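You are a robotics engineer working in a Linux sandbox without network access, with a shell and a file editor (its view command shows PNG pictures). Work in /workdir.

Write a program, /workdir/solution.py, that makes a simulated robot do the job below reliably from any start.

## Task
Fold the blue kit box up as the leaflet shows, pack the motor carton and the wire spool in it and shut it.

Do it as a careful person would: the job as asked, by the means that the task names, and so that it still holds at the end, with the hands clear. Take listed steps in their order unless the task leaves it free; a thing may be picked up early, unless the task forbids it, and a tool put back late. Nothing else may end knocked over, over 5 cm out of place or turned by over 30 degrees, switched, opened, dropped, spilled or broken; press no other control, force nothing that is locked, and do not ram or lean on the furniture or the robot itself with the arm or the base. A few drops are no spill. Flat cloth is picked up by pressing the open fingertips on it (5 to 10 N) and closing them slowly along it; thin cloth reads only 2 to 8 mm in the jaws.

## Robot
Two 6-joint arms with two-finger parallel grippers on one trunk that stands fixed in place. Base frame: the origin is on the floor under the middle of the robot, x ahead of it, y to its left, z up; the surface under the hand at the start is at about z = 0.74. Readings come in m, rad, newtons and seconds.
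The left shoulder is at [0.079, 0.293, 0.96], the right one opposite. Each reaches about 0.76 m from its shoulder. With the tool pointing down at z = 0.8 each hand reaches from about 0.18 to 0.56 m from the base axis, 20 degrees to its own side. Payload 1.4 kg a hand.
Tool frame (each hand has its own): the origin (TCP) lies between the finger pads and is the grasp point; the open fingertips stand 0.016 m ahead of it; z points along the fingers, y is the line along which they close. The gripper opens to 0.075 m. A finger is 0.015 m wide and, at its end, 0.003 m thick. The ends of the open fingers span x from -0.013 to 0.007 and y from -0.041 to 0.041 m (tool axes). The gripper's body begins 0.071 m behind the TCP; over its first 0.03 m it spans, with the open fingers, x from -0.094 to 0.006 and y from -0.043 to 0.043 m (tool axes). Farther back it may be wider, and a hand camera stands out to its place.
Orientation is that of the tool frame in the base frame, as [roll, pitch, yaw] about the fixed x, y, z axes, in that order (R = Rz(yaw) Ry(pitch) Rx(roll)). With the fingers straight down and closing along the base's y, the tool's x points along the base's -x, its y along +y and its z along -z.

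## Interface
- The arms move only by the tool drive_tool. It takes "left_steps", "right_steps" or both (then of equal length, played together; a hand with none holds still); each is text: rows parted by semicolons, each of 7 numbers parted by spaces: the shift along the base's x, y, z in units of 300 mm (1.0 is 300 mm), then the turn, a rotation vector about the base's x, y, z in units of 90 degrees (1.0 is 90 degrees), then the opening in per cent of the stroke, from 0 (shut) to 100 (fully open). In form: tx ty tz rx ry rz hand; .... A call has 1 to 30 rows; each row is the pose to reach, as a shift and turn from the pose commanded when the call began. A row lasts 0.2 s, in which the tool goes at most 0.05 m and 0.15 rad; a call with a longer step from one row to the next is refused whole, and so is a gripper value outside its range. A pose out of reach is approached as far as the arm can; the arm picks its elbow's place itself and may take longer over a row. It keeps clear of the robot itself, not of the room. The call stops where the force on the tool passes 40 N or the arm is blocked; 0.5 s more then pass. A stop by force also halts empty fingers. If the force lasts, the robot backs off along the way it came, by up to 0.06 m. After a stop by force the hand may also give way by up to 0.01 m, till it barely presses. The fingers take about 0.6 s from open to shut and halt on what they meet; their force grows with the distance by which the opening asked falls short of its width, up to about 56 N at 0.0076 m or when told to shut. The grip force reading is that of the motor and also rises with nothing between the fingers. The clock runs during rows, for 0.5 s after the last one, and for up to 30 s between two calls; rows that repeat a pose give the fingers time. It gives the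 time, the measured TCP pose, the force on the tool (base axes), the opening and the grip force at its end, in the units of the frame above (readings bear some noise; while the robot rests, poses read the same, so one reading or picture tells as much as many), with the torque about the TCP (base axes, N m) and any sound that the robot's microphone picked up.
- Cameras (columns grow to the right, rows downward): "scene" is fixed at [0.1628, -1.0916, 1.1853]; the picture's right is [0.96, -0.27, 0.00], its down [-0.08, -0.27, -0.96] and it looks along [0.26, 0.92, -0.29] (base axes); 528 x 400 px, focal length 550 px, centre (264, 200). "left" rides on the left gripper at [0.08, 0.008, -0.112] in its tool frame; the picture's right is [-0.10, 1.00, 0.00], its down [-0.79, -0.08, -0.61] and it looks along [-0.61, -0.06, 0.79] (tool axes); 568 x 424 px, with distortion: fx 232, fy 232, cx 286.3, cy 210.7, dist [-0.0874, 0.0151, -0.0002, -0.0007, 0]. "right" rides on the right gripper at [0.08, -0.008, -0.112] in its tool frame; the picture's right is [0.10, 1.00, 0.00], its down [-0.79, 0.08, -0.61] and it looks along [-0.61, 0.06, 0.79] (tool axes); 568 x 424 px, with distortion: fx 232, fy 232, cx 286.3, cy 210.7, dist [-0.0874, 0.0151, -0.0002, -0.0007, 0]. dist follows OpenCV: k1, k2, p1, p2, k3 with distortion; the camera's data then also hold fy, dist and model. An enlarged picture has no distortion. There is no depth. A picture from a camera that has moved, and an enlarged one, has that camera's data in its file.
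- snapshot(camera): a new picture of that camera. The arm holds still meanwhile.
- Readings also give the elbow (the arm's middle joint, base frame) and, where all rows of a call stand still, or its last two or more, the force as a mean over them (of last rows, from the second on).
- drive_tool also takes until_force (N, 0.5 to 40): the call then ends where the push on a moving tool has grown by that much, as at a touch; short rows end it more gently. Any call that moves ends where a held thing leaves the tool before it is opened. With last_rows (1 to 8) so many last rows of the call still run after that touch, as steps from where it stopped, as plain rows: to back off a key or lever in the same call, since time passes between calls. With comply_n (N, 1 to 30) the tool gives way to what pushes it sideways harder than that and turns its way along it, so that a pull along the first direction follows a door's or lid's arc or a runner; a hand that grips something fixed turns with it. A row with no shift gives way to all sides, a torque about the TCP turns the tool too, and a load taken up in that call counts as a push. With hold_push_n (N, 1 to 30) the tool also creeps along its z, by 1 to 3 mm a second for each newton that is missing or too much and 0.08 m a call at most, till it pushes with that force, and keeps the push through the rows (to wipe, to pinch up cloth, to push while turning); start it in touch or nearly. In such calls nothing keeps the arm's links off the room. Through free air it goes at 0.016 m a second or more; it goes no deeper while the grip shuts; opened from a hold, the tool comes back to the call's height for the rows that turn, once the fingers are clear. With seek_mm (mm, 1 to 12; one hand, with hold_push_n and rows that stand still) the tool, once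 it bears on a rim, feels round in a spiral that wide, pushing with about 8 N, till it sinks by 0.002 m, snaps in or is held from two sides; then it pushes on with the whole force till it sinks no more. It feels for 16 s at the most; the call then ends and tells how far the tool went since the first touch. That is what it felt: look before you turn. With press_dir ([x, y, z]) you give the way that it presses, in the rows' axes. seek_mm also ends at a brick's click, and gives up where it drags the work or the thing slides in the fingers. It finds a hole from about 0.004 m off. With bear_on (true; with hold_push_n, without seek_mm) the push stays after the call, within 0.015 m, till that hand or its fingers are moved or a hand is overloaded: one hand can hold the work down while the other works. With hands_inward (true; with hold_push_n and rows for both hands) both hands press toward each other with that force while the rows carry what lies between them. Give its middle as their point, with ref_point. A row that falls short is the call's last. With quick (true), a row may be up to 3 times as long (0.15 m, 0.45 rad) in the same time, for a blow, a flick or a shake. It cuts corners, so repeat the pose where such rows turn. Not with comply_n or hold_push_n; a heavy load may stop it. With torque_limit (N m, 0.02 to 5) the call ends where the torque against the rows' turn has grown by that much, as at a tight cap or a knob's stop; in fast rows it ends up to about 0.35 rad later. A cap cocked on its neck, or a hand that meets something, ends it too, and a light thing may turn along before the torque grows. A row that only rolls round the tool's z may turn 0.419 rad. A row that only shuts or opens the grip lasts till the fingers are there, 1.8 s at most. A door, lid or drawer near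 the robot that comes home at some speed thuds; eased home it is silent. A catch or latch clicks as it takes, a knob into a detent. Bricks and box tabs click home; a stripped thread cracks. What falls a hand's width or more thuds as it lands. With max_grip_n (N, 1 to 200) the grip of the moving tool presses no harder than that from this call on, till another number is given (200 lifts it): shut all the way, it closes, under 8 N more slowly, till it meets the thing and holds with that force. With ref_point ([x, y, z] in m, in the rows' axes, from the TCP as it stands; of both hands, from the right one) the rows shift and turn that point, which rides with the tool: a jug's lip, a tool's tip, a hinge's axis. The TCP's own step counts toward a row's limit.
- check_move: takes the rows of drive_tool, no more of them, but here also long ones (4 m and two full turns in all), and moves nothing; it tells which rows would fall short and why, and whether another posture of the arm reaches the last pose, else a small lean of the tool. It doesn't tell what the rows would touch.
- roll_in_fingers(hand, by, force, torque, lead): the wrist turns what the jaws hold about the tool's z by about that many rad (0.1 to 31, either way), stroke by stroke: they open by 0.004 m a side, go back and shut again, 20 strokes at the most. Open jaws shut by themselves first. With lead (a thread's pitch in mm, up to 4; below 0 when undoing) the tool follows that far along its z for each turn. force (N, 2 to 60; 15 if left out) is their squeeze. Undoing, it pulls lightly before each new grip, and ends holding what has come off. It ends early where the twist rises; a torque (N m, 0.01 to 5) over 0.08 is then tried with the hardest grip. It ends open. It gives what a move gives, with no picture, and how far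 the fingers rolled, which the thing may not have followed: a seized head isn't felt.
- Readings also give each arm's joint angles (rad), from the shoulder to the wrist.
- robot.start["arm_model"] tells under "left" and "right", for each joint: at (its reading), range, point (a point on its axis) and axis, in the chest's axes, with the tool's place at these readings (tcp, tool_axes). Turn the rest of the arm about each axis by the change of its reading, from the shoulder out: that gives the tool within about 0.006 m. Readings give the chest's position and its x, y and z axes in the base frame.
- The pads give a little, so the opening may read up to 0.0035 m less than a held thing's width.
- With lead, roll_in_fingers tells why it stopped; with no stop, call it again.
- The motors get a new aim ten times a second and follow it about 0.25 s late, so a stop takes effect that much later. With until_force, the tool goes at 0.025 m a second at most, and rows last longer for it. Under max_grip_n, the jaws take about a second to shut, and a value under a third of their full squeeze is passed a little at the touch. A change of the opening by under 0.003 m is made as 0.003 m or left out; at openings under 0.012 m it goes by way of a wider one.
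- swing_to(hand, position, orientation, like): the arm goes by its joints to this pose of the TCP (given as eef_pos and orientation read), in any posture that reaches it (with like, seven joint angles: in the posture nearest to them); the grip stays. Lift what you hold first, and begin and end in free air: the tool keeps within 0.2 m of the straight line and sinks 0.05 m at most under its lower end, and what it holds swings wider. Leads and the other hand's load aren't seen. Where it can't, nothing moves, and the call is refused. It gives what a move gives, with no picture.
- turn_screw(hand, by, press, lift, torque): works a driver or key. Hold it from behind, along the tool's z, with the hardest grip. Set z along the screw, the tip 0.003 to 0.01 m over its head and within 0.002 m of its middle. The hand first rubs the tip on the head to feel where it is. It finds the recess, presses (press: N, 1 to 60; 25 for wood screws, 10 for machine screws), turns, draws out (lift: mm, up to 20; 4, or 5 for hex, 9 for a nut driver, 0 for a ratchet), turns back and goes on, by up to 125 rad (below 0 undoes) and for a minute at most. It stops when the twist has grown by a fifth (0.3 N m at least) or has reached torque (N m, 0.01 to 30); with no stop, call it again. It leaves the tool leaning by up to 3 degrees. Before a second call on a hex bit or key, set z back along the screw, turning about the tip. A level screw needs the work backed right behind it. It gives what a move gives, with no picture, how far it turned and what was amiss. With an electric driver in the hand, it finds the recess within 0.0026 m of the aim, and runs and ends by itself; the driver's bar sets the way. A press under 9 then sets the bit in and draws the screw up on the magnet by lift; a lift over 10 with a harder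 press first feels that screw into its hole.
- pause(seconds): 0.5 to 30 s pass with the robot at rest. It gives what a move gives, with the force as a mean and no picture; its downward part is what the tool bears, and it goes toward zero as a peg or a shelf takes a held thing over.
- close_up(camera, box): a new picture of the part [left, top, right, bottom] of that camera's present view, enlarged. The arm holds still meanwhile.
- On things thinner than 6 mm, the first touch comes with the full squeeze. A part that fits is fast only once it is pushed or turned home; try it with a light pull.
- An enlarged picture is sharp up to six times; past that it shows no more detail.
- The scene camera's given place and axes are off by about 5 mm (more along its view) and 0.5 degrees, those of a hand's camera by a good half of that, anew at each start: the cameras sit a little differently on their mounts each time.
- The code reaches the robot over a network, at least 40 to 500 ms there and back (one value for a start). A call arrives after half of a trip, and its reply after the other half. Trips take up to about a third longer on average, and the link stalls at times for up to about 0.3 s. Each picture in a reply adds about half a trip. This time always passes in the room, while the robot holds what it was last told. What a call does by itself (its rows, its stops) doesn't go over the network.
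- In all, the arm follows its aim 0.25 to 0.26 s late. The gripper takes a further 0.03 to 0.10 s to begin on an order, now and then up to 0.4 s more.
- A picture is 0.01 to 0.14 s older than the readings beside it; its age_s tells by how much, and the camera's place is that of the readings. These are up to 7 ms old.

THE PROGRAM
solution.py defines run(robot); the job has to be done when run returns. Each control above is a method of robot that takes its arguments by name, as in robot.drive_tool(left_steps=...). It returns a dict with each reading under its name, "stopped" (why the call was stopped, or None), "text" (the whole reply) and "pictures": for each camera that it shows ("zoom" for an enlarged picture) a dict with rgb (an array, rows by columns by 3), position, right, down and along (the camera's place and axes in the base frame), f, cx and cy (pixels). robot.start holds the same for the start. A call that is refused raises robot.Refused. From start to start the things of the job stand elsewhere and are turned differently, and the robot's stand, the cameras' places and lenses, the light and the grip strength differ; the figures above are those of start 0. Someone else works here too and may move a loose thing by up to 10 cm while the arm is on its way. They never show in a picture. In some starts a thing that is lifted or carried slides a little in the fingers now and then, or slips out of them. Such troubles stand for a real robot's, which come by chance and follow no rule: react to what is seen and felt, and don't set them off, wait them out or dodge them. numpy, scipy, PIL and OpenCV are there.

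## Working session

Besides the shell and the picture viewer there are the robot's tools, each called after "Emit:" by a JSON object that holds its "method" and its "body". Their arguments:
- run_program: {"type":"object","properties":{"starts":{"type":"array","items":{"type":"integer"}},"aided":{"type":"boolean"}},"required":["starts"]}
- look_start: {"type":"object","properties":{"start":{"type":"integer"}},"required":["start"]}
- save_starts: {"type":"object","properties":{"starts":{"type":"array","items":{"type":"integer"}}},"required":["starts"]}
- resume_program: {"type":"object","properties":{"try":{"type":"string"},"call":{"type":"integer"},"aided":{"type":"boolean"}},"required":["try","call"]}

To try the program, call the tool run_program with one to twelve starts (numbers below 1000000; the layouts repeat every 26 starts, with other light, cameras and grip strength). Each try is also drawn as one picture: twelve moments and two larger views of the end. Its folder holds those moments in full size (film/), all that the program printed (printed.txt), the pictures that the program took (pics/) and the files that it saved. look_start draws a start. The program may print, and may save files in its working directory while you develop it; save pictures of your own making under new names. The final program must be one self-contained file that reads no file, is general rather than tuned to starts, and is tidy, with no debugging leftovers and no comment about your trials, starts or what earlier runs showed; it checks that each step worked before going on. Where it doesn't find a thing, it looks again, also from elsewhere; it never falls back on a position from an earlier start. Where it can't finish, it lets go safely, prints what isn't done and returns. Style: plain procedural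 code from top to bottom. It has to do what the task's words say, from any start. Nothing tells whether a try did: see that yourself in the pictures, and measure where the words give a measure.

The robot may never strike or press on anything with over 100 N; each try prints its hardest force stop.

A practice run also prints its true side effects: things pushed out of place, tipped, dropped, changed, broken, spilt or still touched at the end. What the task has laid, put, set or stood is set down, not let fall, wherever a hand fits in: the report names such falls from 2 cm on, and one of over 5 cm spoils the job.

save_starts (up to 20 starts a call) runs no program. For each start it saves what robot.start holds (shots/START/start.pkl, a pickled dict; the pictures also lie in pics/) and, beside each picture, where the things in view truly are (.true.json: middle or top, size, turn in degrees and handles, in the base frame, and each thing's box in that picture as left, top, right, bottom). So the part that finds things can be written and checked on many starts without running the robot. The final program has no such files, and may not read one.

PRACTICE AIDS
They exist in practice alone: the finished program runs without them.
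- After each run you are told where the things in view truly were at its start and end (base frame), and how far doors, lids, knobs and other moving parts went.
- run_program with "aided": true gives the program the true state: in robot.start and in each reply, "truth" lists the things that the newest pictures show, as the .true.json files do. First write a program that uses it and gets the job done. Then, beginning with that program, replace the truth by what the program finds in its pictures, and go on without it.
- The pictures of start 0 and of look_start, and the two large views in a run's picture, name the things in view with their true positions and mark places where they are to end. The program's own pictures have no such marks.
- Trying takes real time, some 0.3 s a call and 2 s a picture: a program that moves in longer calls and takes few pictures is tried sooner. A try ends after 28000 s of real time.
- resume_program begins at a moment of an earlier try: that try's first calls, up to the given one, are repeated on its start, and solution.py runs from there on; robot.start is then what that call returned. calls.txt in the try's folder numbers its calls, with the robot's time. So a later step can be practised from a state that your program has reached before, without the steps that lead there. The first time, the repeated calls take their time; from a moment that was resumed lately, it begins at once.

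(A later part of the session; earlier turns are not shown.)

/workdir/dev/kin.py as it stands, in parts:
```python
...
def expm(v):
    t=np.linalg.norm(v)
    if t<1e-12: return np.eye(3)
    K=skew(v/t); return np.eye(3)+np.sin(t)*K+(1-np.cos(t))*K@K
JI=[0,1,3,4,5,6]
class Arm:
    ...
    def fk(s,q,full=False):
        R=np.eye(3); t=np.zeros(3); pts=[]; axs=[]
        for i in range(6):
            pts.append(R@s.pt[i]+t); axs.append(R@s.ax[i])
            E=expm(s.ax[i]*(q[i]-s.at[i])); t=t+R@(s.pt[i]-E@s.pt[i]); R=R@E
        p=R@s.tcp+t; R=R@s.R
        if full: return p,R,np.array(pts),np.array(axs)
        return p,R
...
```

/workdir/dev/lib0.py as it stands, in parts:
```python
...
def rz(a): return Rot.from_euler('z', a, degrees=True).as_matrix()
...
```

View /workdir/pics/a.png

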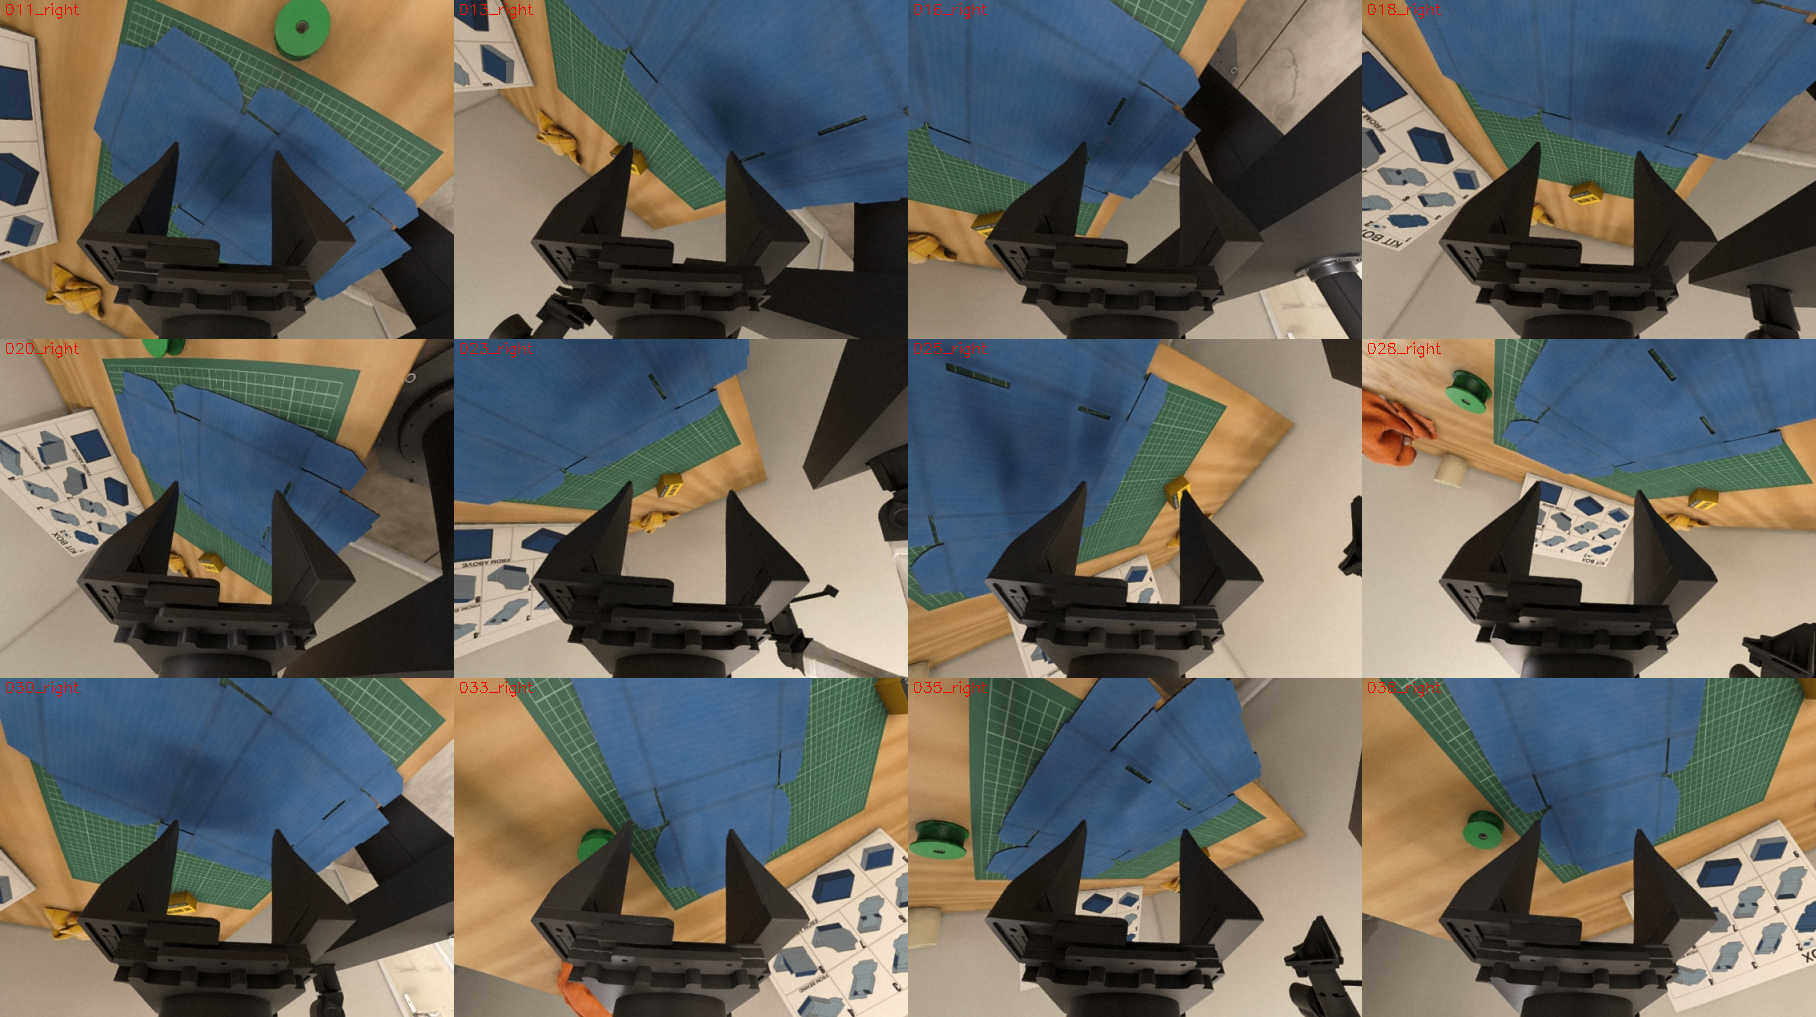

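```bash
cd /workdir; cat > dev/vis.py <<'E'
import cv2
THICK=0.003
def _mirror(poly): return [(u,-v) for u,v in poly][::-1]
def _both(half): return half+_mirror(half)
def make_panels():
    """name: (parent, point on hinge, direction away from hinge, outline in mm, indices of edges that are creases)."""
    P={'base':(None,(0,0),(1,0),_both([(76.5,86.5),(-76.5,86.5)])),
       'front':('base',(-76.5,0),(-1,0),_both([(-76.5,88),(-120,88)])),
       'top':('front',(-120,0),(-1,0),_both([(-120,84),(-126.3,84)])),
       'inner':('top',(-126.3,0),(-1,0),_both([(-126.3,83.7),(-168,81)])),
       'back':('base',(76.5,0),(1,0),_both([(120,86.5),(76.5,86.5)])),
       'lid':('back',(120,0),(1,0),_both([(263,83),(120,83)])),
       'flap':('lid',(263,0),(1,0),_both([(297.5,65.5),(263,77.2)]))}
    for s,k in ((1,'L'),(-1,'R')):
        f=(lambda p:p) if s>0 else _mirror
        P['side'+k]=('base',(0,s*86.5),(0,s),f([(73.5,86.5),(73.5,129.9),(-73.5,129.9),(-73.5,86.5)]))
        P['fear'+k]=('side'+k,(-73.5,0),(-1,0),f([(-73.5,90.1),(-73.5,127.9),(-110,127.9),(-129.6,117.8),(-129.6,90.1)]))
        P['bear'+k]=('side'+k,(73.5,0),(1,0),f([(123.7,90.1),(123.7,117.8),(104,127.9),(73.5,127.9),(73.5,90.1)]))
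        P['wing'+k]=('lid',(0,s*83),(0,s),f([(255.5,83),(242.6,117),(164.5,117),(152,111),(141,104),(133,97.5),(128,90.5),(126,83)]))
    out={}
    for k,(par,pt,d,poly) in P.items():
        poly=np.array(poly,float)/1000; e=np.roll(poly,-1,0)-poly; n=np.c_[e[:,1],-e[:,0]]/np.linalg.norm(e,axis=1)[:,None]
        out[k]=dict(parent=par,pt=np.r_[pt,0]/1000,axis=np.cross(np.r_[d,0],[0,0,1.]),poly=poly,normal=n,off=(n*poly).sum(1))
    return out
PANELS=make_panels(); NAMES=list(PANELS)
SLOTS=[np.array([(-72.8,a),(-67.8,a),(-67.8,b),(-72.8,b)])/1000 for a,b in ((29.3,66.2),(-66.2,-29.3))]
def inside(k,uv):
    p=PANELS[k]; return (uv@p['normal'].T<p['off']).all(1)
def make_samples(step=0.004):
    S=[]
    for i,k in enumerate(NAMES):
        p=PANELS[k]; loops=[p['poly']]+([s[::-1] for s in SLOTS] if k=='base' else [])
        for li,poly in enumerate(loops):
            for a,b in zip(poly,np.roll(poly,-1,0)):
                L=np.linalg.norm(b-a); t=(b-a)/L; n=max(1,int((L-0.002)/(step if li==0 and L>0.05 else step*0.6)))
                for j in range(n):
                    q=a+t*(0.001+(L-0.002)*(j+0.5)/n)
                    if k=='inner' and q[0]<-0.1675 and 0.027<abs(q[1])<0.068: continue
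                    for side in (1,-1): S.append([i,side,q[0],q[1],t[0],t[1],li>0])
    return np.array(S)
SAMPLES=make_samples()
def fold(ang):
    F={}
    for k,p in PANELS.items():
        if p['parent'] is None: F[k]=(np.eye(3),np.zeros(3)); continue
        R,t=F[p['parent']]; E=expm(p['axis']*np.radians(ang.get(k,0.)))
        F[k]=(R@E,t+R@(p['pt']-E@p['pt']))
    return F
def project(cam,X):
    z=np.maximum(X[...,2],1e-3); x=X[...,0]/z; y=X[...,1]/z
    if 'dist' in cam:
        k1,k2,p1,p2,_=cam['dist']; r=np.minimum(x*x+y*y,4); g=1+k1*r+k2*r*r
        x,y=x*g+2*p1*x*y+p2*(r+2*x*x), y*g+p1*(r+2*y*y)+2*p2*x*y
    return np.stack([cam['cx']+cam['f']*x-0.5,cam['cy']+cam['f']*y-0.5],-1)
def rays(cam,px):
    xy=(np.asarray(px,float)+0.5-[cam['cx'],cam['cy']])/cam['f']
    if 'dist' in cam: xy=cv2.undistortPointsIter(xy.reshape(-1,1,2),np.eye(3),np.array(cam['dist'],float),None,None,(1,12,0)).reshape(xy.shape)
    return np.concatenate([xy,np.ones(xy.shape[:-1]+(1,))],-1)
def cam_axes(cam): return Rot.from_matrix(np.array([cam['right'],cam['down'],cam['along']]).T).as_matrix()
def cast(F,o,d):
    """first hit of rays o+t d on the panels: depth, panel, and whether on a face."""
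    best=np.full(len(d),np.inf); who=np.full(len(d),-1); face=np.zeros(len(d),bool)
    for i,k in enumerate(NAMES):
        R,t=F[k]; p=PANELS[k]; oo=R.T@(o-t); dd=d@R
        N=np.vstack([[0,0,1],[0,0,-1],np.c_[p['normal'],np.zeros(len(p['off']))]]); off=np.r_[THICK/2,THICK/2,p['off']]
        den=dd@N.T; den[np.abs(den)<1e-12]=1e-12; tt=(off-N@oo)/den
        ti=np.where(den<0,tt,-np.inf); t0=ti.max(1); t1=np.where(den>0,tt,np.inf).min(1)
        hit=(t0<t1)&(t0>0)&(t0<best); f=ti.argmax(1)<2
        if k=='base':
            q=oo+dd*t0[:,None]
            for s in SLOTS: f&=~((q[:,:2]>s.min(0))&(q[:,:2]<s.max(0))).all(1)
        best[hit]=t0[hit]; who[hit]=i; face[hit]=f[hit]
    return best,who,face
def blueness(rgb):
    a=rgb.astype('f4'); b=a[...,2]-0.25*a[...,0]-0.75*a[...,1]
    return cv2.GaussianBlur(b,(0,0),0.6), cv2.GaussianBlur(b,(0,0),0.8)/(cv2.GaussianBlur(a[...,2],(0,0),0.8)+12)
def hand_hulls(gap):
    H=[]
    for s in (1,-1):
        g=gap/2
        H.append([(x,s*(g+y),z) for x0,z,th in ((-0.008,0.017,0.003),(-0.034,-0.01,0.007)) for x in (0.007,x0) for y in (0,th) for z in (z,)])
        H.append([(x,s*(g+y),z) for x0,z,th in ((-0.034,-0.01,0.007),(-0.07,-0.045,0.024)) for x in (0.007,x0) for y in (0,th) for z in (z,)])
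        H.append([(x,s*(g+y),z) for x in (0.007,-0.095) for y in (-0.001,0.025) for z in (-0.043,-0.066)])
    H.append([(x,y,z) for x in (0.009,-0.095) for y in (-0.045,0.045) for z in (-0.058,-0.085)])
    H.append([(x,y,z) for x in (-0.014,-0.075) for y in (-0.03,0.03) for z in (-0.08,-0.2)])
    return [np.array(h) for h in H]
def hide_mask(cam,hands):
    """hands: list of (R,t,gap,margin) tool->camera"""
    m=np.zeros(cam['rgb'].shape[:2],np.uint8)
    for R,t,gap,mar in hands:
        for h in hand_hulls(gap):
            a,b=h[:,None],h[None]; X=(a+(b-a)*np.linspace(0,1,5)[:,None,None,None]).reshape(-1,3)@R.T+t
            X=X[(X[:,2]>0.01)&(np.hypot(X[:,0],X[:,1])<2*X[:,2])]
            if len(X)>2:
                c=cv2.convexHull(np.round(project(cam,X)).astype(np.int32)); cv2.fillPoly(m,[c],1); cv2.polylines(m,[c],True,1,2*mar)
    return m
def sample(img,px):
    return cv2.remap(img,px[...,0].astype('f4'),px[...,1].astype('f4'),cv2.INTER_LINEAR,borderMode=cv2.BORDER_REPLICATE)
def edge_points(cam,R,t,ang,hide):
    """R,t: box->camera. visible model edge points where blue meets something else."""
    F=fold(ang); S=SAMPLES; idx=S[:,0].astype(int)
    Rs=np.array([F[k][0] for k in NAMES])[idx]; ts=np.array([F[k][1] for k in NAMES])[idx]
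    loc=np.c_[S[:,2:4],S[:,1]*THICK/2]
    P=np.einsum('nij,nj->ni',Rs,loc)+ts; T=np.einsum('nij,nj->ni',Rs[:,:,:2],S[:,4:6]); N=Rs[:,:,2]*S[:,1:2]
    o=-R.T@t; v=o-P; v/=np.linalg.norm(v,axis=1)[:,None]
    X=P@R.T+t; px=project(cam,X); h,w=hide.shape
    ok=((v*N).sum(1)>0.12)&(X[:,2]>0.02)&(np.hypot(X[:,0],X[:,1])<1.9*X[:,2])&(px>3).all(1)&(px<[w-4,h-4]).all(1)
    P,T,px,idx,loc,side=P[ok],T[ok],px[ok],idx[ok],loc[ok],S[ok,1]
    if not ok.any(): return P,px,px,idx,loc
    tp=project(cam,(P+T*0.001)@R.T+t)-px; tp/=np.linalg.norm(tp,axis=1)[:,None]+1e-12
    n=np.c_[-tp[:,1],tp[:,0]]*side[:,None]
    _,w1,f1=cast(F,o,rays(cam,px-1.2*n)@R); _,w2,f2=cast(F,o,rays(cam,px+0.6*n)@R); _,w3,f3=cast(F,o,rays(cam,px+1.6*n)@R)
    ok=(w1==idx)&f1&~f2&~f3&(hide[np.round(px[:,1]).astype(int),np.round(px[:,0]).astype(int)]==0)
    return P[ok],px[ok],n[ok],idx[ok],loc[ok]
def find_edges(B,Bn,hide,px,n,rng):
    s=np.arange(-rng-2,rng+2.01,0.5); Q=px[:,None]+s[None,:,None]*n[:,None]
    b=sample(B,Q); bn=sample(Bn,Q); hd=sample(hide.astype('f4'),Q)
    g=b[:,2:-6]-b[:,6:-2]; inn=bn[:,:-8]; out=np.minimum(bn[:,8:],bn[:,6:-2])
    rel=g/np.maximum(b[:,:-8],8)
    good=(inn>0.2)&(out<0.6*inn)&(hd[:,8:]+hd[:,:-8]==0)&(g>4)
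    peak=np.zeros_like(good); peak[:,1:-1]=(g[:,1:-1]>=g[:,:-2])&(g[:,1:-1]>g[:,2:])
    sc=np.where(good&peak,np.minimum(rel,0.7)/(1+(s[4:-4]/rng)**2),0)
    j=np.clip(sc.argmax(1),1,g.shape[1]-2); i=np.arange(len(j)); ok=sc[i,j]>0.1
    den=g[i,j-1]-2*g[i,j]+g[i,j+1]; d=s[4:-4][j]+0.25*(g[i,j-1]-g[i,j+1])/np.where(den<-1e-6,den,-1e9)
    return d,ok
def chain(k):
    out=[]
    while PANELS[k]['parent']: out.append(k); k=PANELS[k]['parent']
    return out
def fit(cam,R,t,ang,hide,free={},sig=(0.02,0.1),ranges=(24,16,10,6,4,3,2,2),pivot=np.zeros(3)):
    """R,t: box->camera; the prior turns about pivot (box axes)."""
    B,Bn=blueness(cam['rgb']); ang=dict(ang); a0=dict(ang); fr=list(free); acc=np.zeros(6)
    W=np.r_[[1/sig[0]]*3,[1/sig[1]]*3,[1/np.radians(free[k]) for k in fr]]**2; info={}
    for rng in ranges:
        P,px,n,idx,loc=edge_points(cam,R,t,ang,hide)
        if len(P)<5: break
        d,ok=find_edges(B,Bn,hide,px,n,rng); F=fold(ang)
        G=np.stack([((project(cam,(P+e*1e-4)@R.T+t)-px)*n).sum(1)/1e-4 for e in np.eye(3)],1)
        J=[G,np.cross(P-pivot,G)]
        for k in fr:
            Rk,tk=F[k]; p=PANELS[k]; on=np.array([k in chain(m) for m in NAMES])[idx]
            J.append(((np.cross(Rk@p['axis'],P-(Rk@p['pt']+tk))*G).sum(1)*on)[:,None])
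        J=np.hstack(J); cur=np.r_[acc,[np.radians(ang.get(k,0)-a0.get(k,0)) for k in fr]]; x=np.zeros(len(W))
        for it in range(6):
            r=d-J@x; c=max(0.7,rng*0.5*0.7**it); w=ok/(1+(r/c)**2)**2/max(1.0,rng/3)**2
            H=J.T@(J*w[:,None])+np.diag(W); x=np.linalg.solve(H,J.T@(w*d)-W*cur)
        E=expm(x[3:6]); t=t+R@(x[:3]+pivot-E@pivot); R=R@E; acc+=x[:6]
        for k,dx in zip(fr,x[6:]): ang[k]=ang.get(k,0)+np.degrees(dx)
        good=ok&(np.abs(d-J@x)<1.2)
        info=dict(n=len(P),good=int(good.sum()),rms=float(np.sqrt(np.mean((d-J@x)[good]**2))) if good.any() else 9,H=H,px=px,okm=good,idx=idx,res=d-J@x,loc=loc,nrm=n)
    return R,t,ang,info
def draw(cam,info,hide=None,sc=2):
    im=cv2.cvtColor(cam['rgb'],cv2.COLOR_RGB2BGR)
    if hide is not None: cv2.drawContours(im,cv2.findContours(hide,cv2.RETR_LIST,cv2.CHAIN_APPROX_NONE)[0],-1,(255,0,255),1)
    im=cv2.resize(im,None,fx=sc,fy=sc,interpolation=cv2.INTER_CUBIC)
    for p,g in zip(info.get('px',[]),info.get('okm',[])): cv2.circle(im,tuple(np.round((p+0.5)*sc-0.5).astype(int)),1,(0,255,255) if g else (0,0,255),-1)
    return im
E
cat > dev/cal1.py <<'E'
import sys
for f in ('lib0','kin','vis'): exec(open(f'/workdir/dev/{f}.py').read())
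run=sys.argv[1]
D=pickle.load(open(run+'/cal.pkl','rb')); st=D['start']
T={t['name']:t for t in st['truth']}
c=np.array(T['blue kit box']['centre']); c[2]=0.7415; Rb=rz(T['blue kit box']['yaw']+90)
ims=[];out=[]
for d in D['data']:
    cam=d['pic']; h=d['h']; Rc=cam_axes(cam); pc=cam['position']
    p=np.array(d['read'][h+'_eef_pos']); Rt=Rot.from_euler('xyz',d['read'][h+'_orientation']).as_matrix()
    hide=hide_mask(cam,[(Rc.T@Rt,Rc.T@(p-pc),d['read'][h+'_finger_gap'],4)])
    t0=time.time()
    R,t,a,info=fit(cam,Rc.T@Rb,Rc.T@(c-pc),{},hide,pivot=Rb.T@(p-c))
    Rc2=Rb@R.T; pc2=c-Rc2@t
    Rt2=Rc2@Rc.T@Rt; p2=pc2+Rc2@Rc.T@(p-pc)
    sd=np.sqrt(np.diag(np.linalg.inv(info['H'])))
    print(h,info['n'],info['good'],'%.2f'%info['rms'],'dp',np.round((p2-p)*1e3,1),'dR tool',np.round(Rot.from_matrix(Rt.T@Rt2).as_rotvec(degrees=True),1),'base',np.round(Rot.from_matrix(Rt2@Rt.T).as_rotvec(degrees=True),1),'sd',np.round(sd[:3]*1e3,1),'%.2f'%(time.time()-t0))
    ims.append(draw(cam,info,hide,1)); out.append(dict(h=h,q=np.array(d['read'][h+'_joint angles'])[JI],p=p,R=Rt,p2=p2,R2=Rt2,info=info,Rb=Rb,read=d['read']))
pickle.dump((st,out),open(run+'/fit.pkl','wb'))
cv2.imwrite('pics/a.png',np.vstack([np.hstack(ims[i*3:i*3+3]) for i in range(3)]))
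E
python3 dev/cal1.py runs/007_start14
```

```text
right 282 242 0.29 dp [ 3.7 -0.7 -5.6] dR tool [0.4 1.6 2.1] base [ 0.8  1.9 -1.7] sd [0.1 0.1 0.3] 0.15
right 291 270 0.33 dp [ 3.3 -2.9 -5.6] dR tool [0.7 1.6 2.1] base [-0.   1.2 -2.5] sd [0.2 0.1 0.4] 0.17
right 325 282 0.27 dp [ 0.1 -9.  -8.3] dR tool [-1.3  0.4  2.8] base [-0.7  1.1 -2.8] sd [0.4 0.6 0.3] 0.14
right 342 315 0.27 dp [-1.6 -6.1 -9. ] dR tool [-1.1  0.1  2.2] base [ 0.2  0.7 -2.3] sd [0.3 0.3 0.2] 0.19
right 208 173 0.28 dp [  0.2  -6.5 -11.2] dR tool [-1.3  0.6  2.8] base [-0.2  2.  -2.3] sd [0.4 0.7 0.3] 0.13
right 272 223 0.25 dp [-1.6 -7.5 -5.3] dR tool [-0.9  0.8  3. ] base [-1.2  0.9 -2.8] sd [0.3 0.3 0.6] 0.15
right 335 294 0.25 dp [-2.2 -2.3 -8.6] dR tool [-0.9  1.2  2.5] base [-0.4  1.6 -2.4] sd [0.4 0.5 0.3] 0.15
right 409 321 0.21 dp [ 2.  -4.7 -9.5] dR tool [-0.9  1.2  1.9] base [ 0.2  1.2 -2.1] sd [0.3 0.2 0.4] 0.20
right 259 221 0.21 dp [-0.9 -0.6 -5.4] dR tool [0.3 1.7 3. ] base [-1.2  2.7 -1.9] sd [0.3 0.8 0.7] 0.12
right 310 268 0.27 dp [ 0.9 -0.1 -4.5] dR tool [1.1 1.4 3. ] base [-1.1  2.7 -2. ] sd [0.2 0.4 0.2] 0.16
right 412 392 0.30 dp [ 4.4 -2.2 -7.4] dR tool [0.4 1.6 1.8] base [ 0.4  1.6 -1.8] sd [0.2 0.3 0.3] 0.20
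right 329 279 0.29 dp [-3.4 -4.1 -6.4] dR tool [-1.1  0.3  2.9] base [-0.8  1.3 -2.7] sd [0.4 0.3 0.2] 0.19
right 277 244 0.17 dp [ 3.4  0.9 -3.9] dR tool [1.1 1.4 3. ] base [-0.3  2.5 -2.4] sd [0.4 0.4 0.6] 0.14
right 444 378 0.29 dp [ 1.2 -1.3 -4.8] dR tool [0.5 1.7 2.9] base [-0.5  2.4 -2.3] sd [0.2 0.1 0.2] 0.21
right 279 243 0.18 dp [ 3.1  0.1 -4.9] dR tool [1.4 1.3 2.7] base [-0.2  2.2 -2.4] sd [0.4 0.6 0.4] 0.14
right 336 269 0.30 dp [ 1.4 -2.5 -6.1] dR tool [0.5 1.6 3. ] base [-0.9  2.  -2.7] sd [0.2 0.2 0.1] 0.16
right 344 266 0.21 dp [ 1.7  0.2 -5.6] dR tool [0.6 1.6 2.5] base [-0.1  1.8 -2.4] sd [0.3 0.3 0.4] 0.16
right 320 307 0.25 dp [ 0.9 -5.1 -7.1] dR tool [-0.1  1.8  2.4] base [-0.8  1.1 -2.7] sd [0.1 0.2 0.2] 0.18
right 359 314 0.23 dp [ -1.5  -2.6 -10.4] dR tool [-1.3  0.4  2.6] base [ 0.5  2.  -2.1] sd [0.3 0.2 0.2] 0.19
right 265 245 0.21 dp [ 5.6 -3.8 -5.3] dR tool [1.7 0.9 2.4] base [ 0.2  1.7 -2.5] sd [0.3 0.3 0.1] 0.14
right 302 261 0.21 dp [ 4.5 -0.6 -4.3] dR tool [1.6 1.1 2.7] base [ 0.4  2.6 -2. ] sd [0.5 0.2 0.4] 0.14
right 203 189 0.27 dp [  3.1  -4.  -10.6] dR tool [-0.7  1.3  2. ] base [ 0.6  1.2 -2. ] sd [0.3 0.2 0.2] 0.13
left 343 234 0.32 dp [-0.4 -1.2  4.9] dR tool [ 0.9 -2.   1.2] base [ 0.6 -2.4  0.3] sd [0.1 0.4 0.2] 0.19
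left 377 309 0.23 dp [ 0.5 -1.5  3.2] dR tool [ 0.9 -2.1  1. ] base [ 0.9 -2.3 -0.4] sd [0.2 0.3 0.2] 0.16
left 431 381 0.26 dp [-1.  -7.2  5.7] dR tool [-2.2 -1.5  0.6] base [ 0.1 -2.7 -0.4] sd [0.2 0.2 0.4] 0.19
left 354 305 0.32 dp [-3.5 -7.4  4.5] dR tool [-2.3 -1.  -0.1] base [-0.3 -2.5 -0.3] sd [0.1 0.1 0.1] 0.20
left 335 295 0.41 dp [-3.  -4.4  6.1] dR tool [-2.2 -0.2  1.6] base [ 0.3 -2.7  0.4] sd [0.2 0.2 0.1] 0.17
left 287 272 0.18 dp [-1.6 -4.8  5.7] dR tool [-0.8 -2.1  0.3] base [ 0.5 -2.2  0.1] sd [0.3 0.5 0.2] 0.13
left 307 255 0.29 dp [-0.4 -5.3  4.5] dR tool [-2.  -1.6  1.2] base [ 0.5 -2.8 -0.3] sd [0.2 0.1 0.2] 0.19
left 467 392 0.33 dp [-2.4 -7.4  4.3] dR tool [-0.9 -2.3  0.4] base [-0.3 -2.4 -0.3] sd [0.1 0.3 0.2] 0.19
left 370 308 0.30 dp [-2.8 -8.3  4. ] dR tool [-2.4 -0.8  0.4] base [ 0.1 -2.4 -0.7] sd [0.3 0.2 0.3] 0.20
left 428 346 0.34 dp [-0.7 -3.6  7.9] dR tool [-1.1 -2.3  0.8] base [ 0.4 -2.6  0.3] sd [0.2 0.2 0.4] 0.20
left 320 240 0.33 dp [ 0.4 -2.6  1.3] dR tool [ 0.4 -2.5  1.5] base [ 0.6 -2.9 -0.1] sd [0.4 0.7 0.2] 0.19
left 310 277 0.32 dp [-3.1 -4.6  7. ] dR tool [-2.3  0.6  1.1] base [-0.3 -2.6  0.2] sd [0.1 0.1 0.2] 0.17
left 256 209 0.28 dp [-0.9 -3.4  3.8] dR tool [ 1.  -2.1  1.1] base [ 0.2 -2.5 -0.2] sd [0.2 0.3 0.2] 0.20
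left 265 227 0.28 dp [-6.8 -7.7  6.2] dR tool [-2.2  0.3  0.2] base [-0.1 -2.2 -0.5] sd [0.4 0.3 0.3] 0.18
left 238 224 0.36 dp [-1.8 -5.4  5.4] dR tool [-2.6 -0.   1.1] base [-0.2 -2.8  0.1] sd [0.1 0.1 0.2] 0.14
left 265 236 0.28 dp [-6.2 -5.6  5.4] dR tool [-2.3  0.7  0.5] base [-0.9 -2.2 -0.1] sd [0.3 1.  0.3] 0.14
left 340 281 0.32 dp [-2.2 -4.6  4.9] dR tool [-1.9  1.3  1.7] base [ 0.2 -2.8 -0.4] sd [0.3 0.1 0.3] 0.19
left 294 255 0.29 dp [-4.8 -4.2  7.9] dR tool [-2.  1.  1.] base [-0.5 -2.4  0.2] sd [0.2 0.2 0.4] 0.14
left 201 164 0.16 dp [-6.4 -7.7  6.3] dR tool [-2.2 -1.1  0.5] base [-0.1 -2.5  0.3] sd [0.9 2.1 0.9] 0.12
left 304 264 0.34 dp [-5.1 -5.1  8. ] dR tool [-2.2  0.7  0.9] base [-0.5 -2.4  0.2] sd [0.1 0.2 0.3] 0.14
left 361 298 0.32 dp [-2.9 -7.3  3.3] dR tool [-2.5  0.6  1. ] base [-0.  -2.6 -0.8] sd [0.2 0.1 0.1] 0.19
left 323 263 0.32 dp [-1.2 -1.2  7.3] dR tool [ 1.  -1.7  0.4] base [ 0.5 -2.   0.3] sd [0.1 0.2 0.1] 0.15
```

View /workdir/pics/a.png

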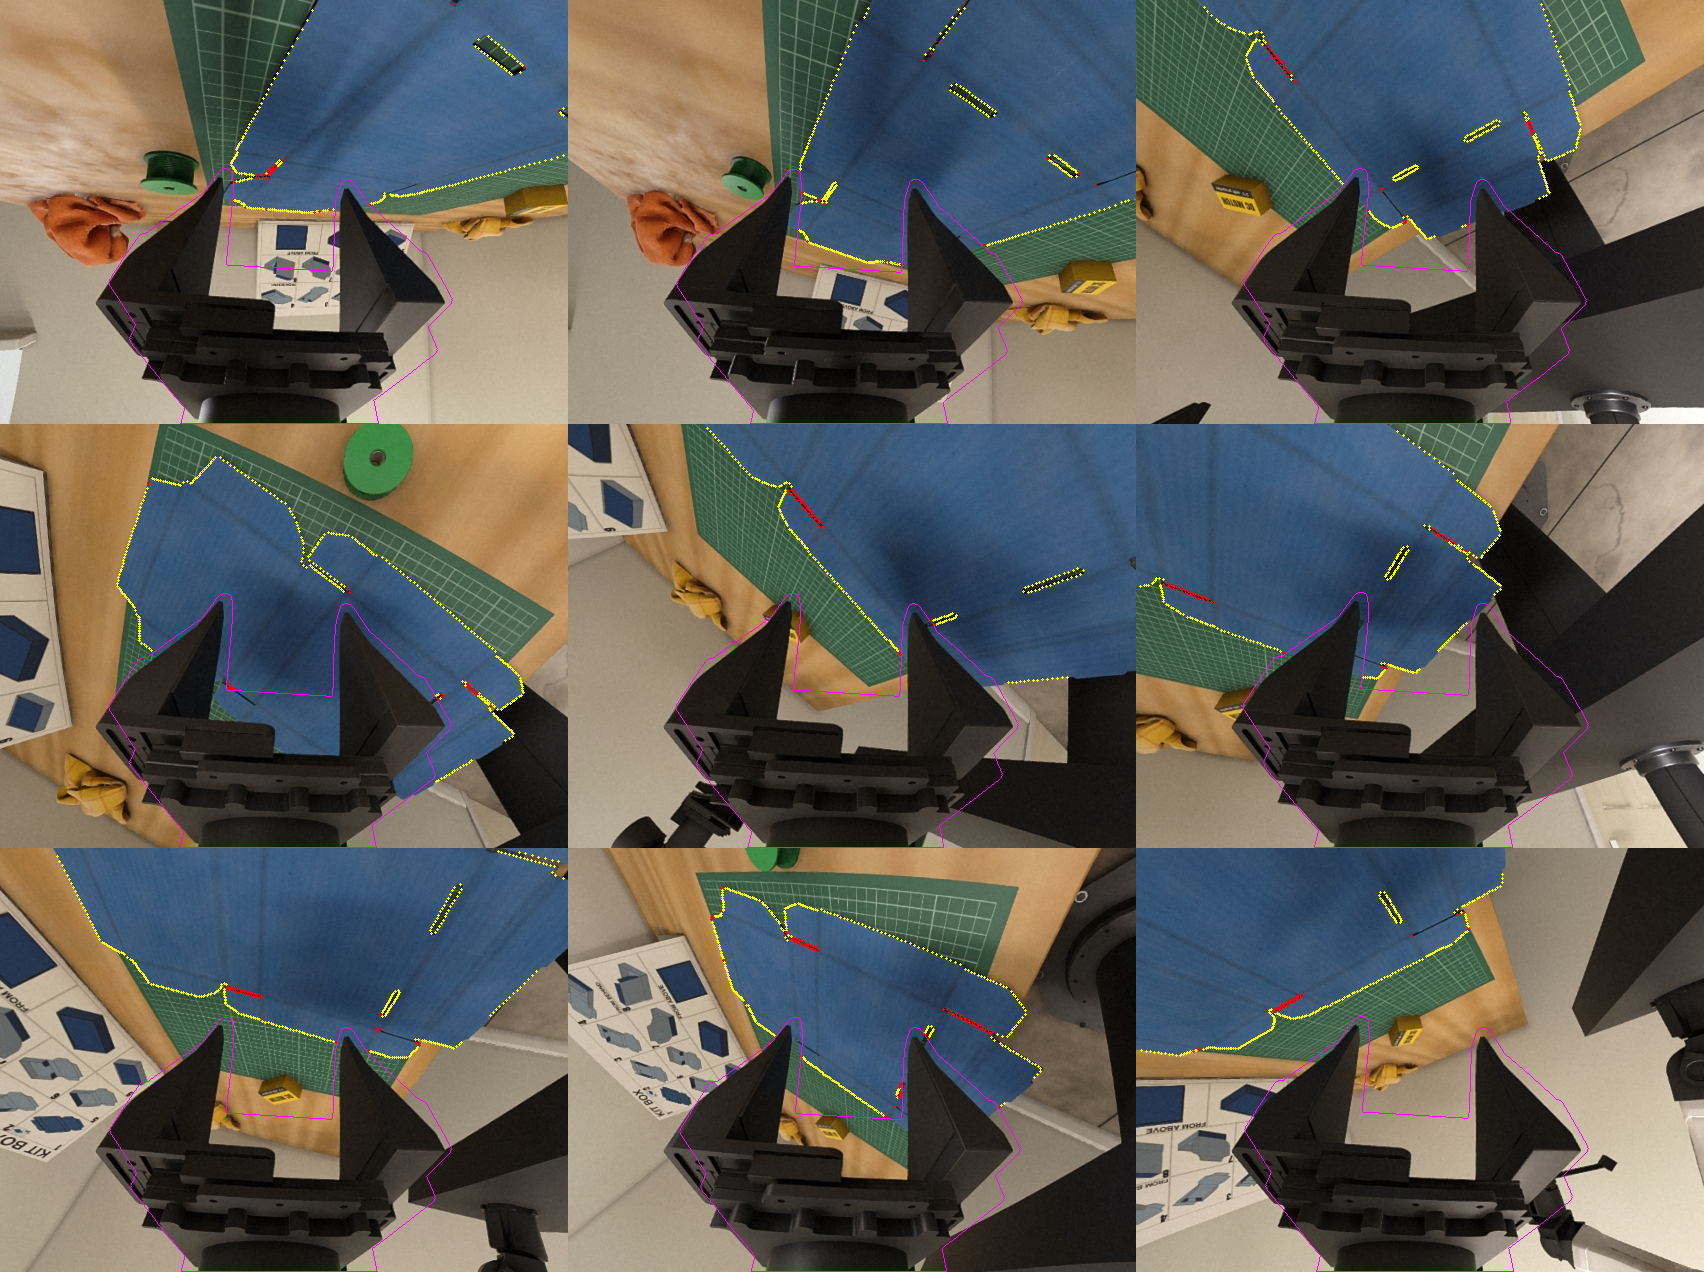

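```bash
cd /workdir; python3 dev/cal1.py runs/007_start40 > /dev/null; cat > dev/cal2.py <<'E'
import sys
for f in ('lib0','kin','vis'): exec(open(f'/workdir/dev/{f}.py').read())
from scipy.optimize import least_squares
allres={}
for run in sys.argv[1:]:
  st,out=pickle.load(open(run+'/fit.pkl','rb'))
  for h in ('left','right'):
    A=Arm(st,h); D=[d for d in out if d['h']==h]
    print(run,h,'fk err',np.round(np.abs([A.fk(d['q'])[0]-d['p'] for d in D]).max(0)*1e3,2))
    for mode in ('off','off+base','off+grav','off+base+grav'):
      def res(x):
        r=[]
        for d in D:
            p,R,pts,axs=A.fk(d['q'],True)
            dq=x[:6].copy()
            if 'grav' in mode:
                com=[(pts[1]+pts[2])/2,(pts[2]+pts[3])/2,pts[4],pts[5]+R[:,2]*0.04]; m=[1.2,1.0,0.6,0.7]; first=[1,2,3,5]
                tau=np.array([sum(axs[j]@np.cross(c-pts[j],[0,0,-9.8*mm]) for c,mm,f in zip(com,m,first) if f>=j) for j in range(6)])
                dq[1:5]+=x[18:22]*tau[1:5]
            p1,R1=A.fk(d['q']+dq); p1=p1+(d['p']-p); R1=R1@R.T@d['R']
            p1=p1+R1@x[6:9]; R1=R1@expm(x[9:12])
            if 'base' in mode:
                E=expm(x[15:18]); p1=E@(p1-A.pt[0])+A.pt[0]+x[12:15]; R1=E@R1
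            r.append(np.r_[(d['p2']-p1)*1e3,Rot.from_matrix(d['R2']@R1.T).as_rotvec(degrees=True)*3])
        return np.r_[np.ravel(r),x[:6]/0.05,x[6:9]/0.003,x[9:12]/0.006,x[12:15]/0.01,x[15:18]/0.05,x[18:]/0.02]
      s=least_squares(res,np.zeros(22),loss='soft_l1'); x=s.x; r=s.fun[:6*len(D)].reshape(-1,6)
      print('  ',mode,'rms',np.round(r.std(0)/[1,1,1,3,3,3],2),'dq',np.round(np.degrees(x[:6]),2),'cam',np.round(x[6:9]*1e3,1),np.round(np.degrees(x[9:12]),2),'base',np.round(x[12:15]*1e3,1),np.round(np.degrees(x[15:18]),2),np.round(x[18:]*1e3,1))
E
python3 dev/cal2.py runs/007_start14 runs/007_start40
cat > dev/cal3.py <<'E'
import sys
for f in ('lib0','kin','vis'): exec(open(f'/workdir/dev/{f}.py').read())
acc={}
for run in sys.argv[1:]:
  st,out=pickle.load(open(run+'/fit.pkl','rb')); D=pickle.load(open(run+'/cal.pkl','rb'))['data']
  T={t['name']:t for t in st['truth']}; c=np.array(T['blue kit box']['centre']); c[2]=0.7415
  for d,dd in zip(out,D):
    cam=dd['pic']; Rc=cam_axes(cam); Rc2=d['R2']@d['R'].T@Rc; pc2=d['p2']+d['R2']@d['R'].T@(cam['position']-d['p'])
    i=d['info']; R=Rc2.T@d['Rb']; t=Rc2.T@(c-pc2)
    for loc,idx,res,n,px in zip(i['loc'],i['idx'],i['res'],i['nrm'],i['px']):
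        p=PANELS[NAMES[idx]]; e=np.abs(p['normal']@loc[:2]-p['off']); j=e.argmin(); nn=p['normal'][j]
        key=(NAMES[idx],j,tuple(np.round(nn,2)),round(p['off'][j]*1e3,1))
        if e[j]>1e-4:
            s=SLOTS[0]; q=np.array([loc[0],abs(loc[1])]); e=np.abs(np.r_[q-s.min(0),q-s.max(0)]); j=e.argmin(); nn=np.array([(1,0),(0,np.sign(loc[1])),(-1,0),(0,-np.sign(loc[1]))][j]); key=('slot',j)
        g=(project(cam,(loc+np.r_[nn,0]*1e-3)@R.T+t)-project(cam,loc@R.T+t))@n
        if g>0.6 and abs(res)<3: acc.setdefault(key,[]).append(res/g)
for k in sorted(acc,key=str):
    if len(acc[k])>15: print(k[0],k[1],*[np.array(x) for x in k[2:]],len(acc[k]),'%.2f'%np.median(acc[k]),end=' | ')
E
python3 dev/cal3.py runs/007_start14 runs/007_start40
```

```text
runs/007_start14 left fk err [0.57 0.75 0.77]
   off rms [0.72 1.6  1.16 0.18 0.28 0.12] dq [ 1.29 -0.51  0.98 -2.05  1.87  0.24] cam [-2.  -0.9 -3.4] [-0.32 -0.11  0.01] base [0. 0. 0.] [0. 0. 0.] [0. 0. 0. 0.]
   off+base rms [0.56 0.69 0.39 0.12 0.15 0.13] dq [ 0.3   0.94 -0.24 -1.89  1.37 -0.34] cam [-2.3 -0.6 -2.5] [-0.25 -0.17  0.01] base [-7.9 -0.6  1.9] [-0.08 -0.55 -0.15] [0. 0. 0. 0.]
   off+grav rms [0.61 1.31 0.72 0.26 0.18 0.1 ] dq [ 1.35 -2.07  1.33 -1.78  1.96  0.29] cam [-2.3 -0.8 -1.1] [-0.31 -0.13  0.  ] base [-0. -0. -0.] [-0. -0.  0.] [ 2.3 -0.6  2.2 19.7]
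   off+base+grav rms [0.5  0.61 0.3  0.09 0.09 0.11] dq [ 0.31 -0.14  0.16 -1.77  1.36 -0.28] cam [-2.4 -0.6 -1.4] [-0.28 -0.16  0.01] base [-6.8 -1.2  0.1] [-0.18 -0.71 -0.18] [ 1.3 -0.4  5.6 20.8]
runs/007_start14 right fk err [0.52 0.66 0.7 ]
   off rms [0.91 1.87 0.74 0.21 0.14 0.16] dq [-0.88  0.68 -0.69  1.45 -0.44  1.83] cam [-0.8  2.2  4.6] [0.26 0.21 0.  ] base [0. 0. 0.] [0. 0. 0.] [0. 0. 0. 0.]
   off+base rms [0.67 0.58 0.4  0.09 0.11 0.12] dq [ 0.04  0.63  0.51  0.82 -0.59  2.67] cam [-1.1  2.   3.8] [0.36 0.07 0.01] base [ 7.3 -1.9  1.5] [-0.09 -0.52 -0.12] [0. 0. 0. 0.]
   off+grav rms [0.68 1.92 0.6  0.24 0.11 0.15] dq [-0.86  0.74 -1.57  1.13 -0.45  1.84] cam [-0.9  2.   4.9] [0.28 0.18 0.  ] base [ 0. -0. -0.] [0. 0. 0.] [-0.2  3.3  9.3  2.5]
   off+base+grav rms [0.53 0.59 0.3  0.07 0.08 0.13] dq [ 0.06 -0.22  0.5   0.83 -0.64  2.64] cam [-1.3  1.9  4.6] [0.36 0.08 0.01] base [ 7.8 -1.1  0.3] [-0.07 -0.59 -0.18] [ 1.   0.8  6.1 11.9]
runs/007_start40 left fk err [0.49 0.66 0.57]
   off rms [0.83 1.67 0.98 0.2  0.31 0.12] dq [ 1.27 -0.41  0.95 -2.1   1.88  0.64] cam [-5.7 -1.2  4.7] [-0.06 -0.01  0.  ] base [0. 0. 0.] [0. 0. 0.] [0. 0. 0. 0.]
   off+base rms [0.58 0.71 0.36 0.12 0.18 0.12] dq [ 0.15  1.   -0.32 -1.79  1.34  0.05] cam [-5.9 -0.7  5.6] [ 0.02 -0.06  0.01] base [-8.1 -1.   0.9] [-0.1  -0.63 -0.25] [0. 0. 0. 0.]
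   off+grav rms [0.61 1.35 0.71 0.27 0.21 0.11] dq [ 1.33 -1.81  1.08 -1.89  1.96  0.69] cam [-5.9 -1.   7. ] [-0.06 -0.03  0.  ] base [0. 0. 0.] [-0.  0.  0.] [ 2.   0.3  2.5 17.6]
   off+base+grav rms [0.51 0.6  0.27 0.1  0.1  0.11] dq [ 0.22 -0.22  0.03 -1.68  1.33  0.11] cam [-6.1 -0.7  6.7] [-0.   -0.06  0.  ] base [-6.8 -1.8 -0.9] [-0.15 -0.76 -0.22] [ 1.3  0.2  5.1 19.4]
runs/007_start40 right fk err [0.55 0.79 0.81]
   off rms [0.87 1.68 0.61 0.22 0.15 0.15] dq [-0.86  0.41 -0.31  1.27 -0.49  2.31] cam [-0.5 -1.2  2.9] [0.01 0.05 0.04] base [0. 0. 0.] [0. 0. 0.] [0. 0. 0. 0.]
   off+base rms [0.61 0.48 0.35 0.09 0.11 0.11] dq [ 0.07  0.62  0.53  0.78 -0.59  3.19] cam [-0.7 -1.5  2.3] [ 0.1  -0.09  0.05] base [ 6.5 -3.   1.5] [-0.02 -0.52 -0.08] [0. 0. 0. 0.]
   off+grav rms [0.62 1.74 0.51 0.24 0.12 0.14] dq [-0.84  0.26 -1.08  0.98 -0.49  2.33] cam [-0.7 -1.4  3.6] [0.01 0.02 0.04] base [-0.  0. -0.] [-0. -0.  0.] [0.1 3.  9.8 2.1]
   off+base+grav rms [0.48 0.5  0.27 0.05 0.07 0.11] dq [ 0.04 -0.28  0.61  0.8  -0.63  3.16] cam [-0.8 -1.6  3. ] [ 0.09 -0.07  0.05] base [ 7.  -2.2  0.2] [-0.02 -0.59 -0.11] [ 1.   0.4  6.6 11. ]
back 0 [0. 1.] 86.5 597 -0.09 | back 2 [ 0. -1.] 86.5 749 -0.06 | back 3 [ 1. -0.] 120.0 65 0.21 | base 0 [0. 1.] 86.5 32 -1.29 | base 2 [ 0. -1.] 86.5 24 -1.02 | bearL 0 [ 1. -0.] 123.7 296 0.00 | bearL 1 [0.46 0.89] 161.3 173 -0.05 | bearL 2 [0. 1.] 127.9 290 -0.03 | bearL 4 [ 0. -1.] -90.1 384 -0.04 | bearR 1 [ 0. -1.] 127.9 338 -0.03 | bearR 2 [ 0.46 -0.89] 161.3 208 -0.07 | bearR 3 [ 1. -0.] 123.7 265 0.03 | bearR 4 [0. 1.] -90.1 512 -0.04 | fearL 1 [0. 1.] 127.9 350 0.07 | fearL 2 [-0.46  0.89] 164.1 160 -0.04 | fearL 3 [-1. -0.] 129.6 345 0.08 | fearL 4 [ 0. -1.] -90.1 416 0.10 | fearR 0 [-1. -0.] 129.6 309 0.08 | fearR 1 [-0.46 -0.89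] 164.1 176 -0.09 | fearR 2 [ 0. -1.] 127.9 299 0.04 | fearR 4 [0. 1.] -90.1 286 -0.10 | flap 0 [0.32 0.95] 157.6 152 -0.04 | flap 2 [ 0.32 -0.95] 157.6 230 0.05 | flap 3 [ 1. -0.] 297.5 187 -0.09 | front 0 [0. 1.] 88.0 548 -0.19 | front 1 [-1. -0.] 120.0 75 -0.01 | front 2 [ 0. -1.] 88.0 383 -0.31 | inner 0 [-0.06  1.  ] 91.7 490 0.14 | inner 1 [-1. -0.] 168.0 622 -0.02 | inner 2 [-0.06 -1.  ] 91.7 364 0.26 | lid 0 [0. 1.] 83.0 72 -0.19 | lid 2 [ 0. -1.] 83.0 98 0.18 | sideL 0 [ 1. -0.] 73.5 43 -0.01 | sideL 1 [0. 1.] 129.9 934 -0.07 | sideL 2 [-1. -0.] 73.5 57 -0.68 | sideR 0 [-1. -0.] 73.5 47 -1.10 | sideR 1 [ 0. -1.] 129.9 1238 -0.06 | sideR 2 [ 1. -0.] 73.5 39 -0.01 | slot 0 1602 0.27 | slot 1 106 0.05 | slot 2 1582 0.23 | slot 3 90 0.18 | top 0 [0. 1.] 84.0 39 -0.08 | top 2 [ 0. -1.] 84.0 28 -0.04 | wingL 0 [0.93 0.35] 268.3 84 0.20 | wingL 1 [0. 1.] 117.0 368 0.13 | wingL 2 [-0.43  0.9 ] 34.3 144 0.03 | wingL 3 [-0.54  0.84] 12.0 166 0.07 | wingL 4 [-0.63  0.78] -8.2 125 -0.05 | wingL 5 [-0.81  0.58] -51.6 80 -0.16 | wingL 6 [-0.97  0.26] -100.4 69 0.14 | wingR 0 [-0.97 -0.26] -100.4 72 0.15 | wingR 1 [-0.81 -0.58] -51.6 87 -0.24 | wingR 2 [-0.63 -0.78] -8.2 122 -0.12 | wingR 3 [-0.54 -0.84] 12.0 155 0.03 | wingR 4 [-0.43 -0.9 ] 34.3 142 0.03 | wingR 5 [ 0. -1.] 117.0 489 0.09 | wingR 6 [ 0.93 -0.35] 268.3 60 0.19 | 
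```

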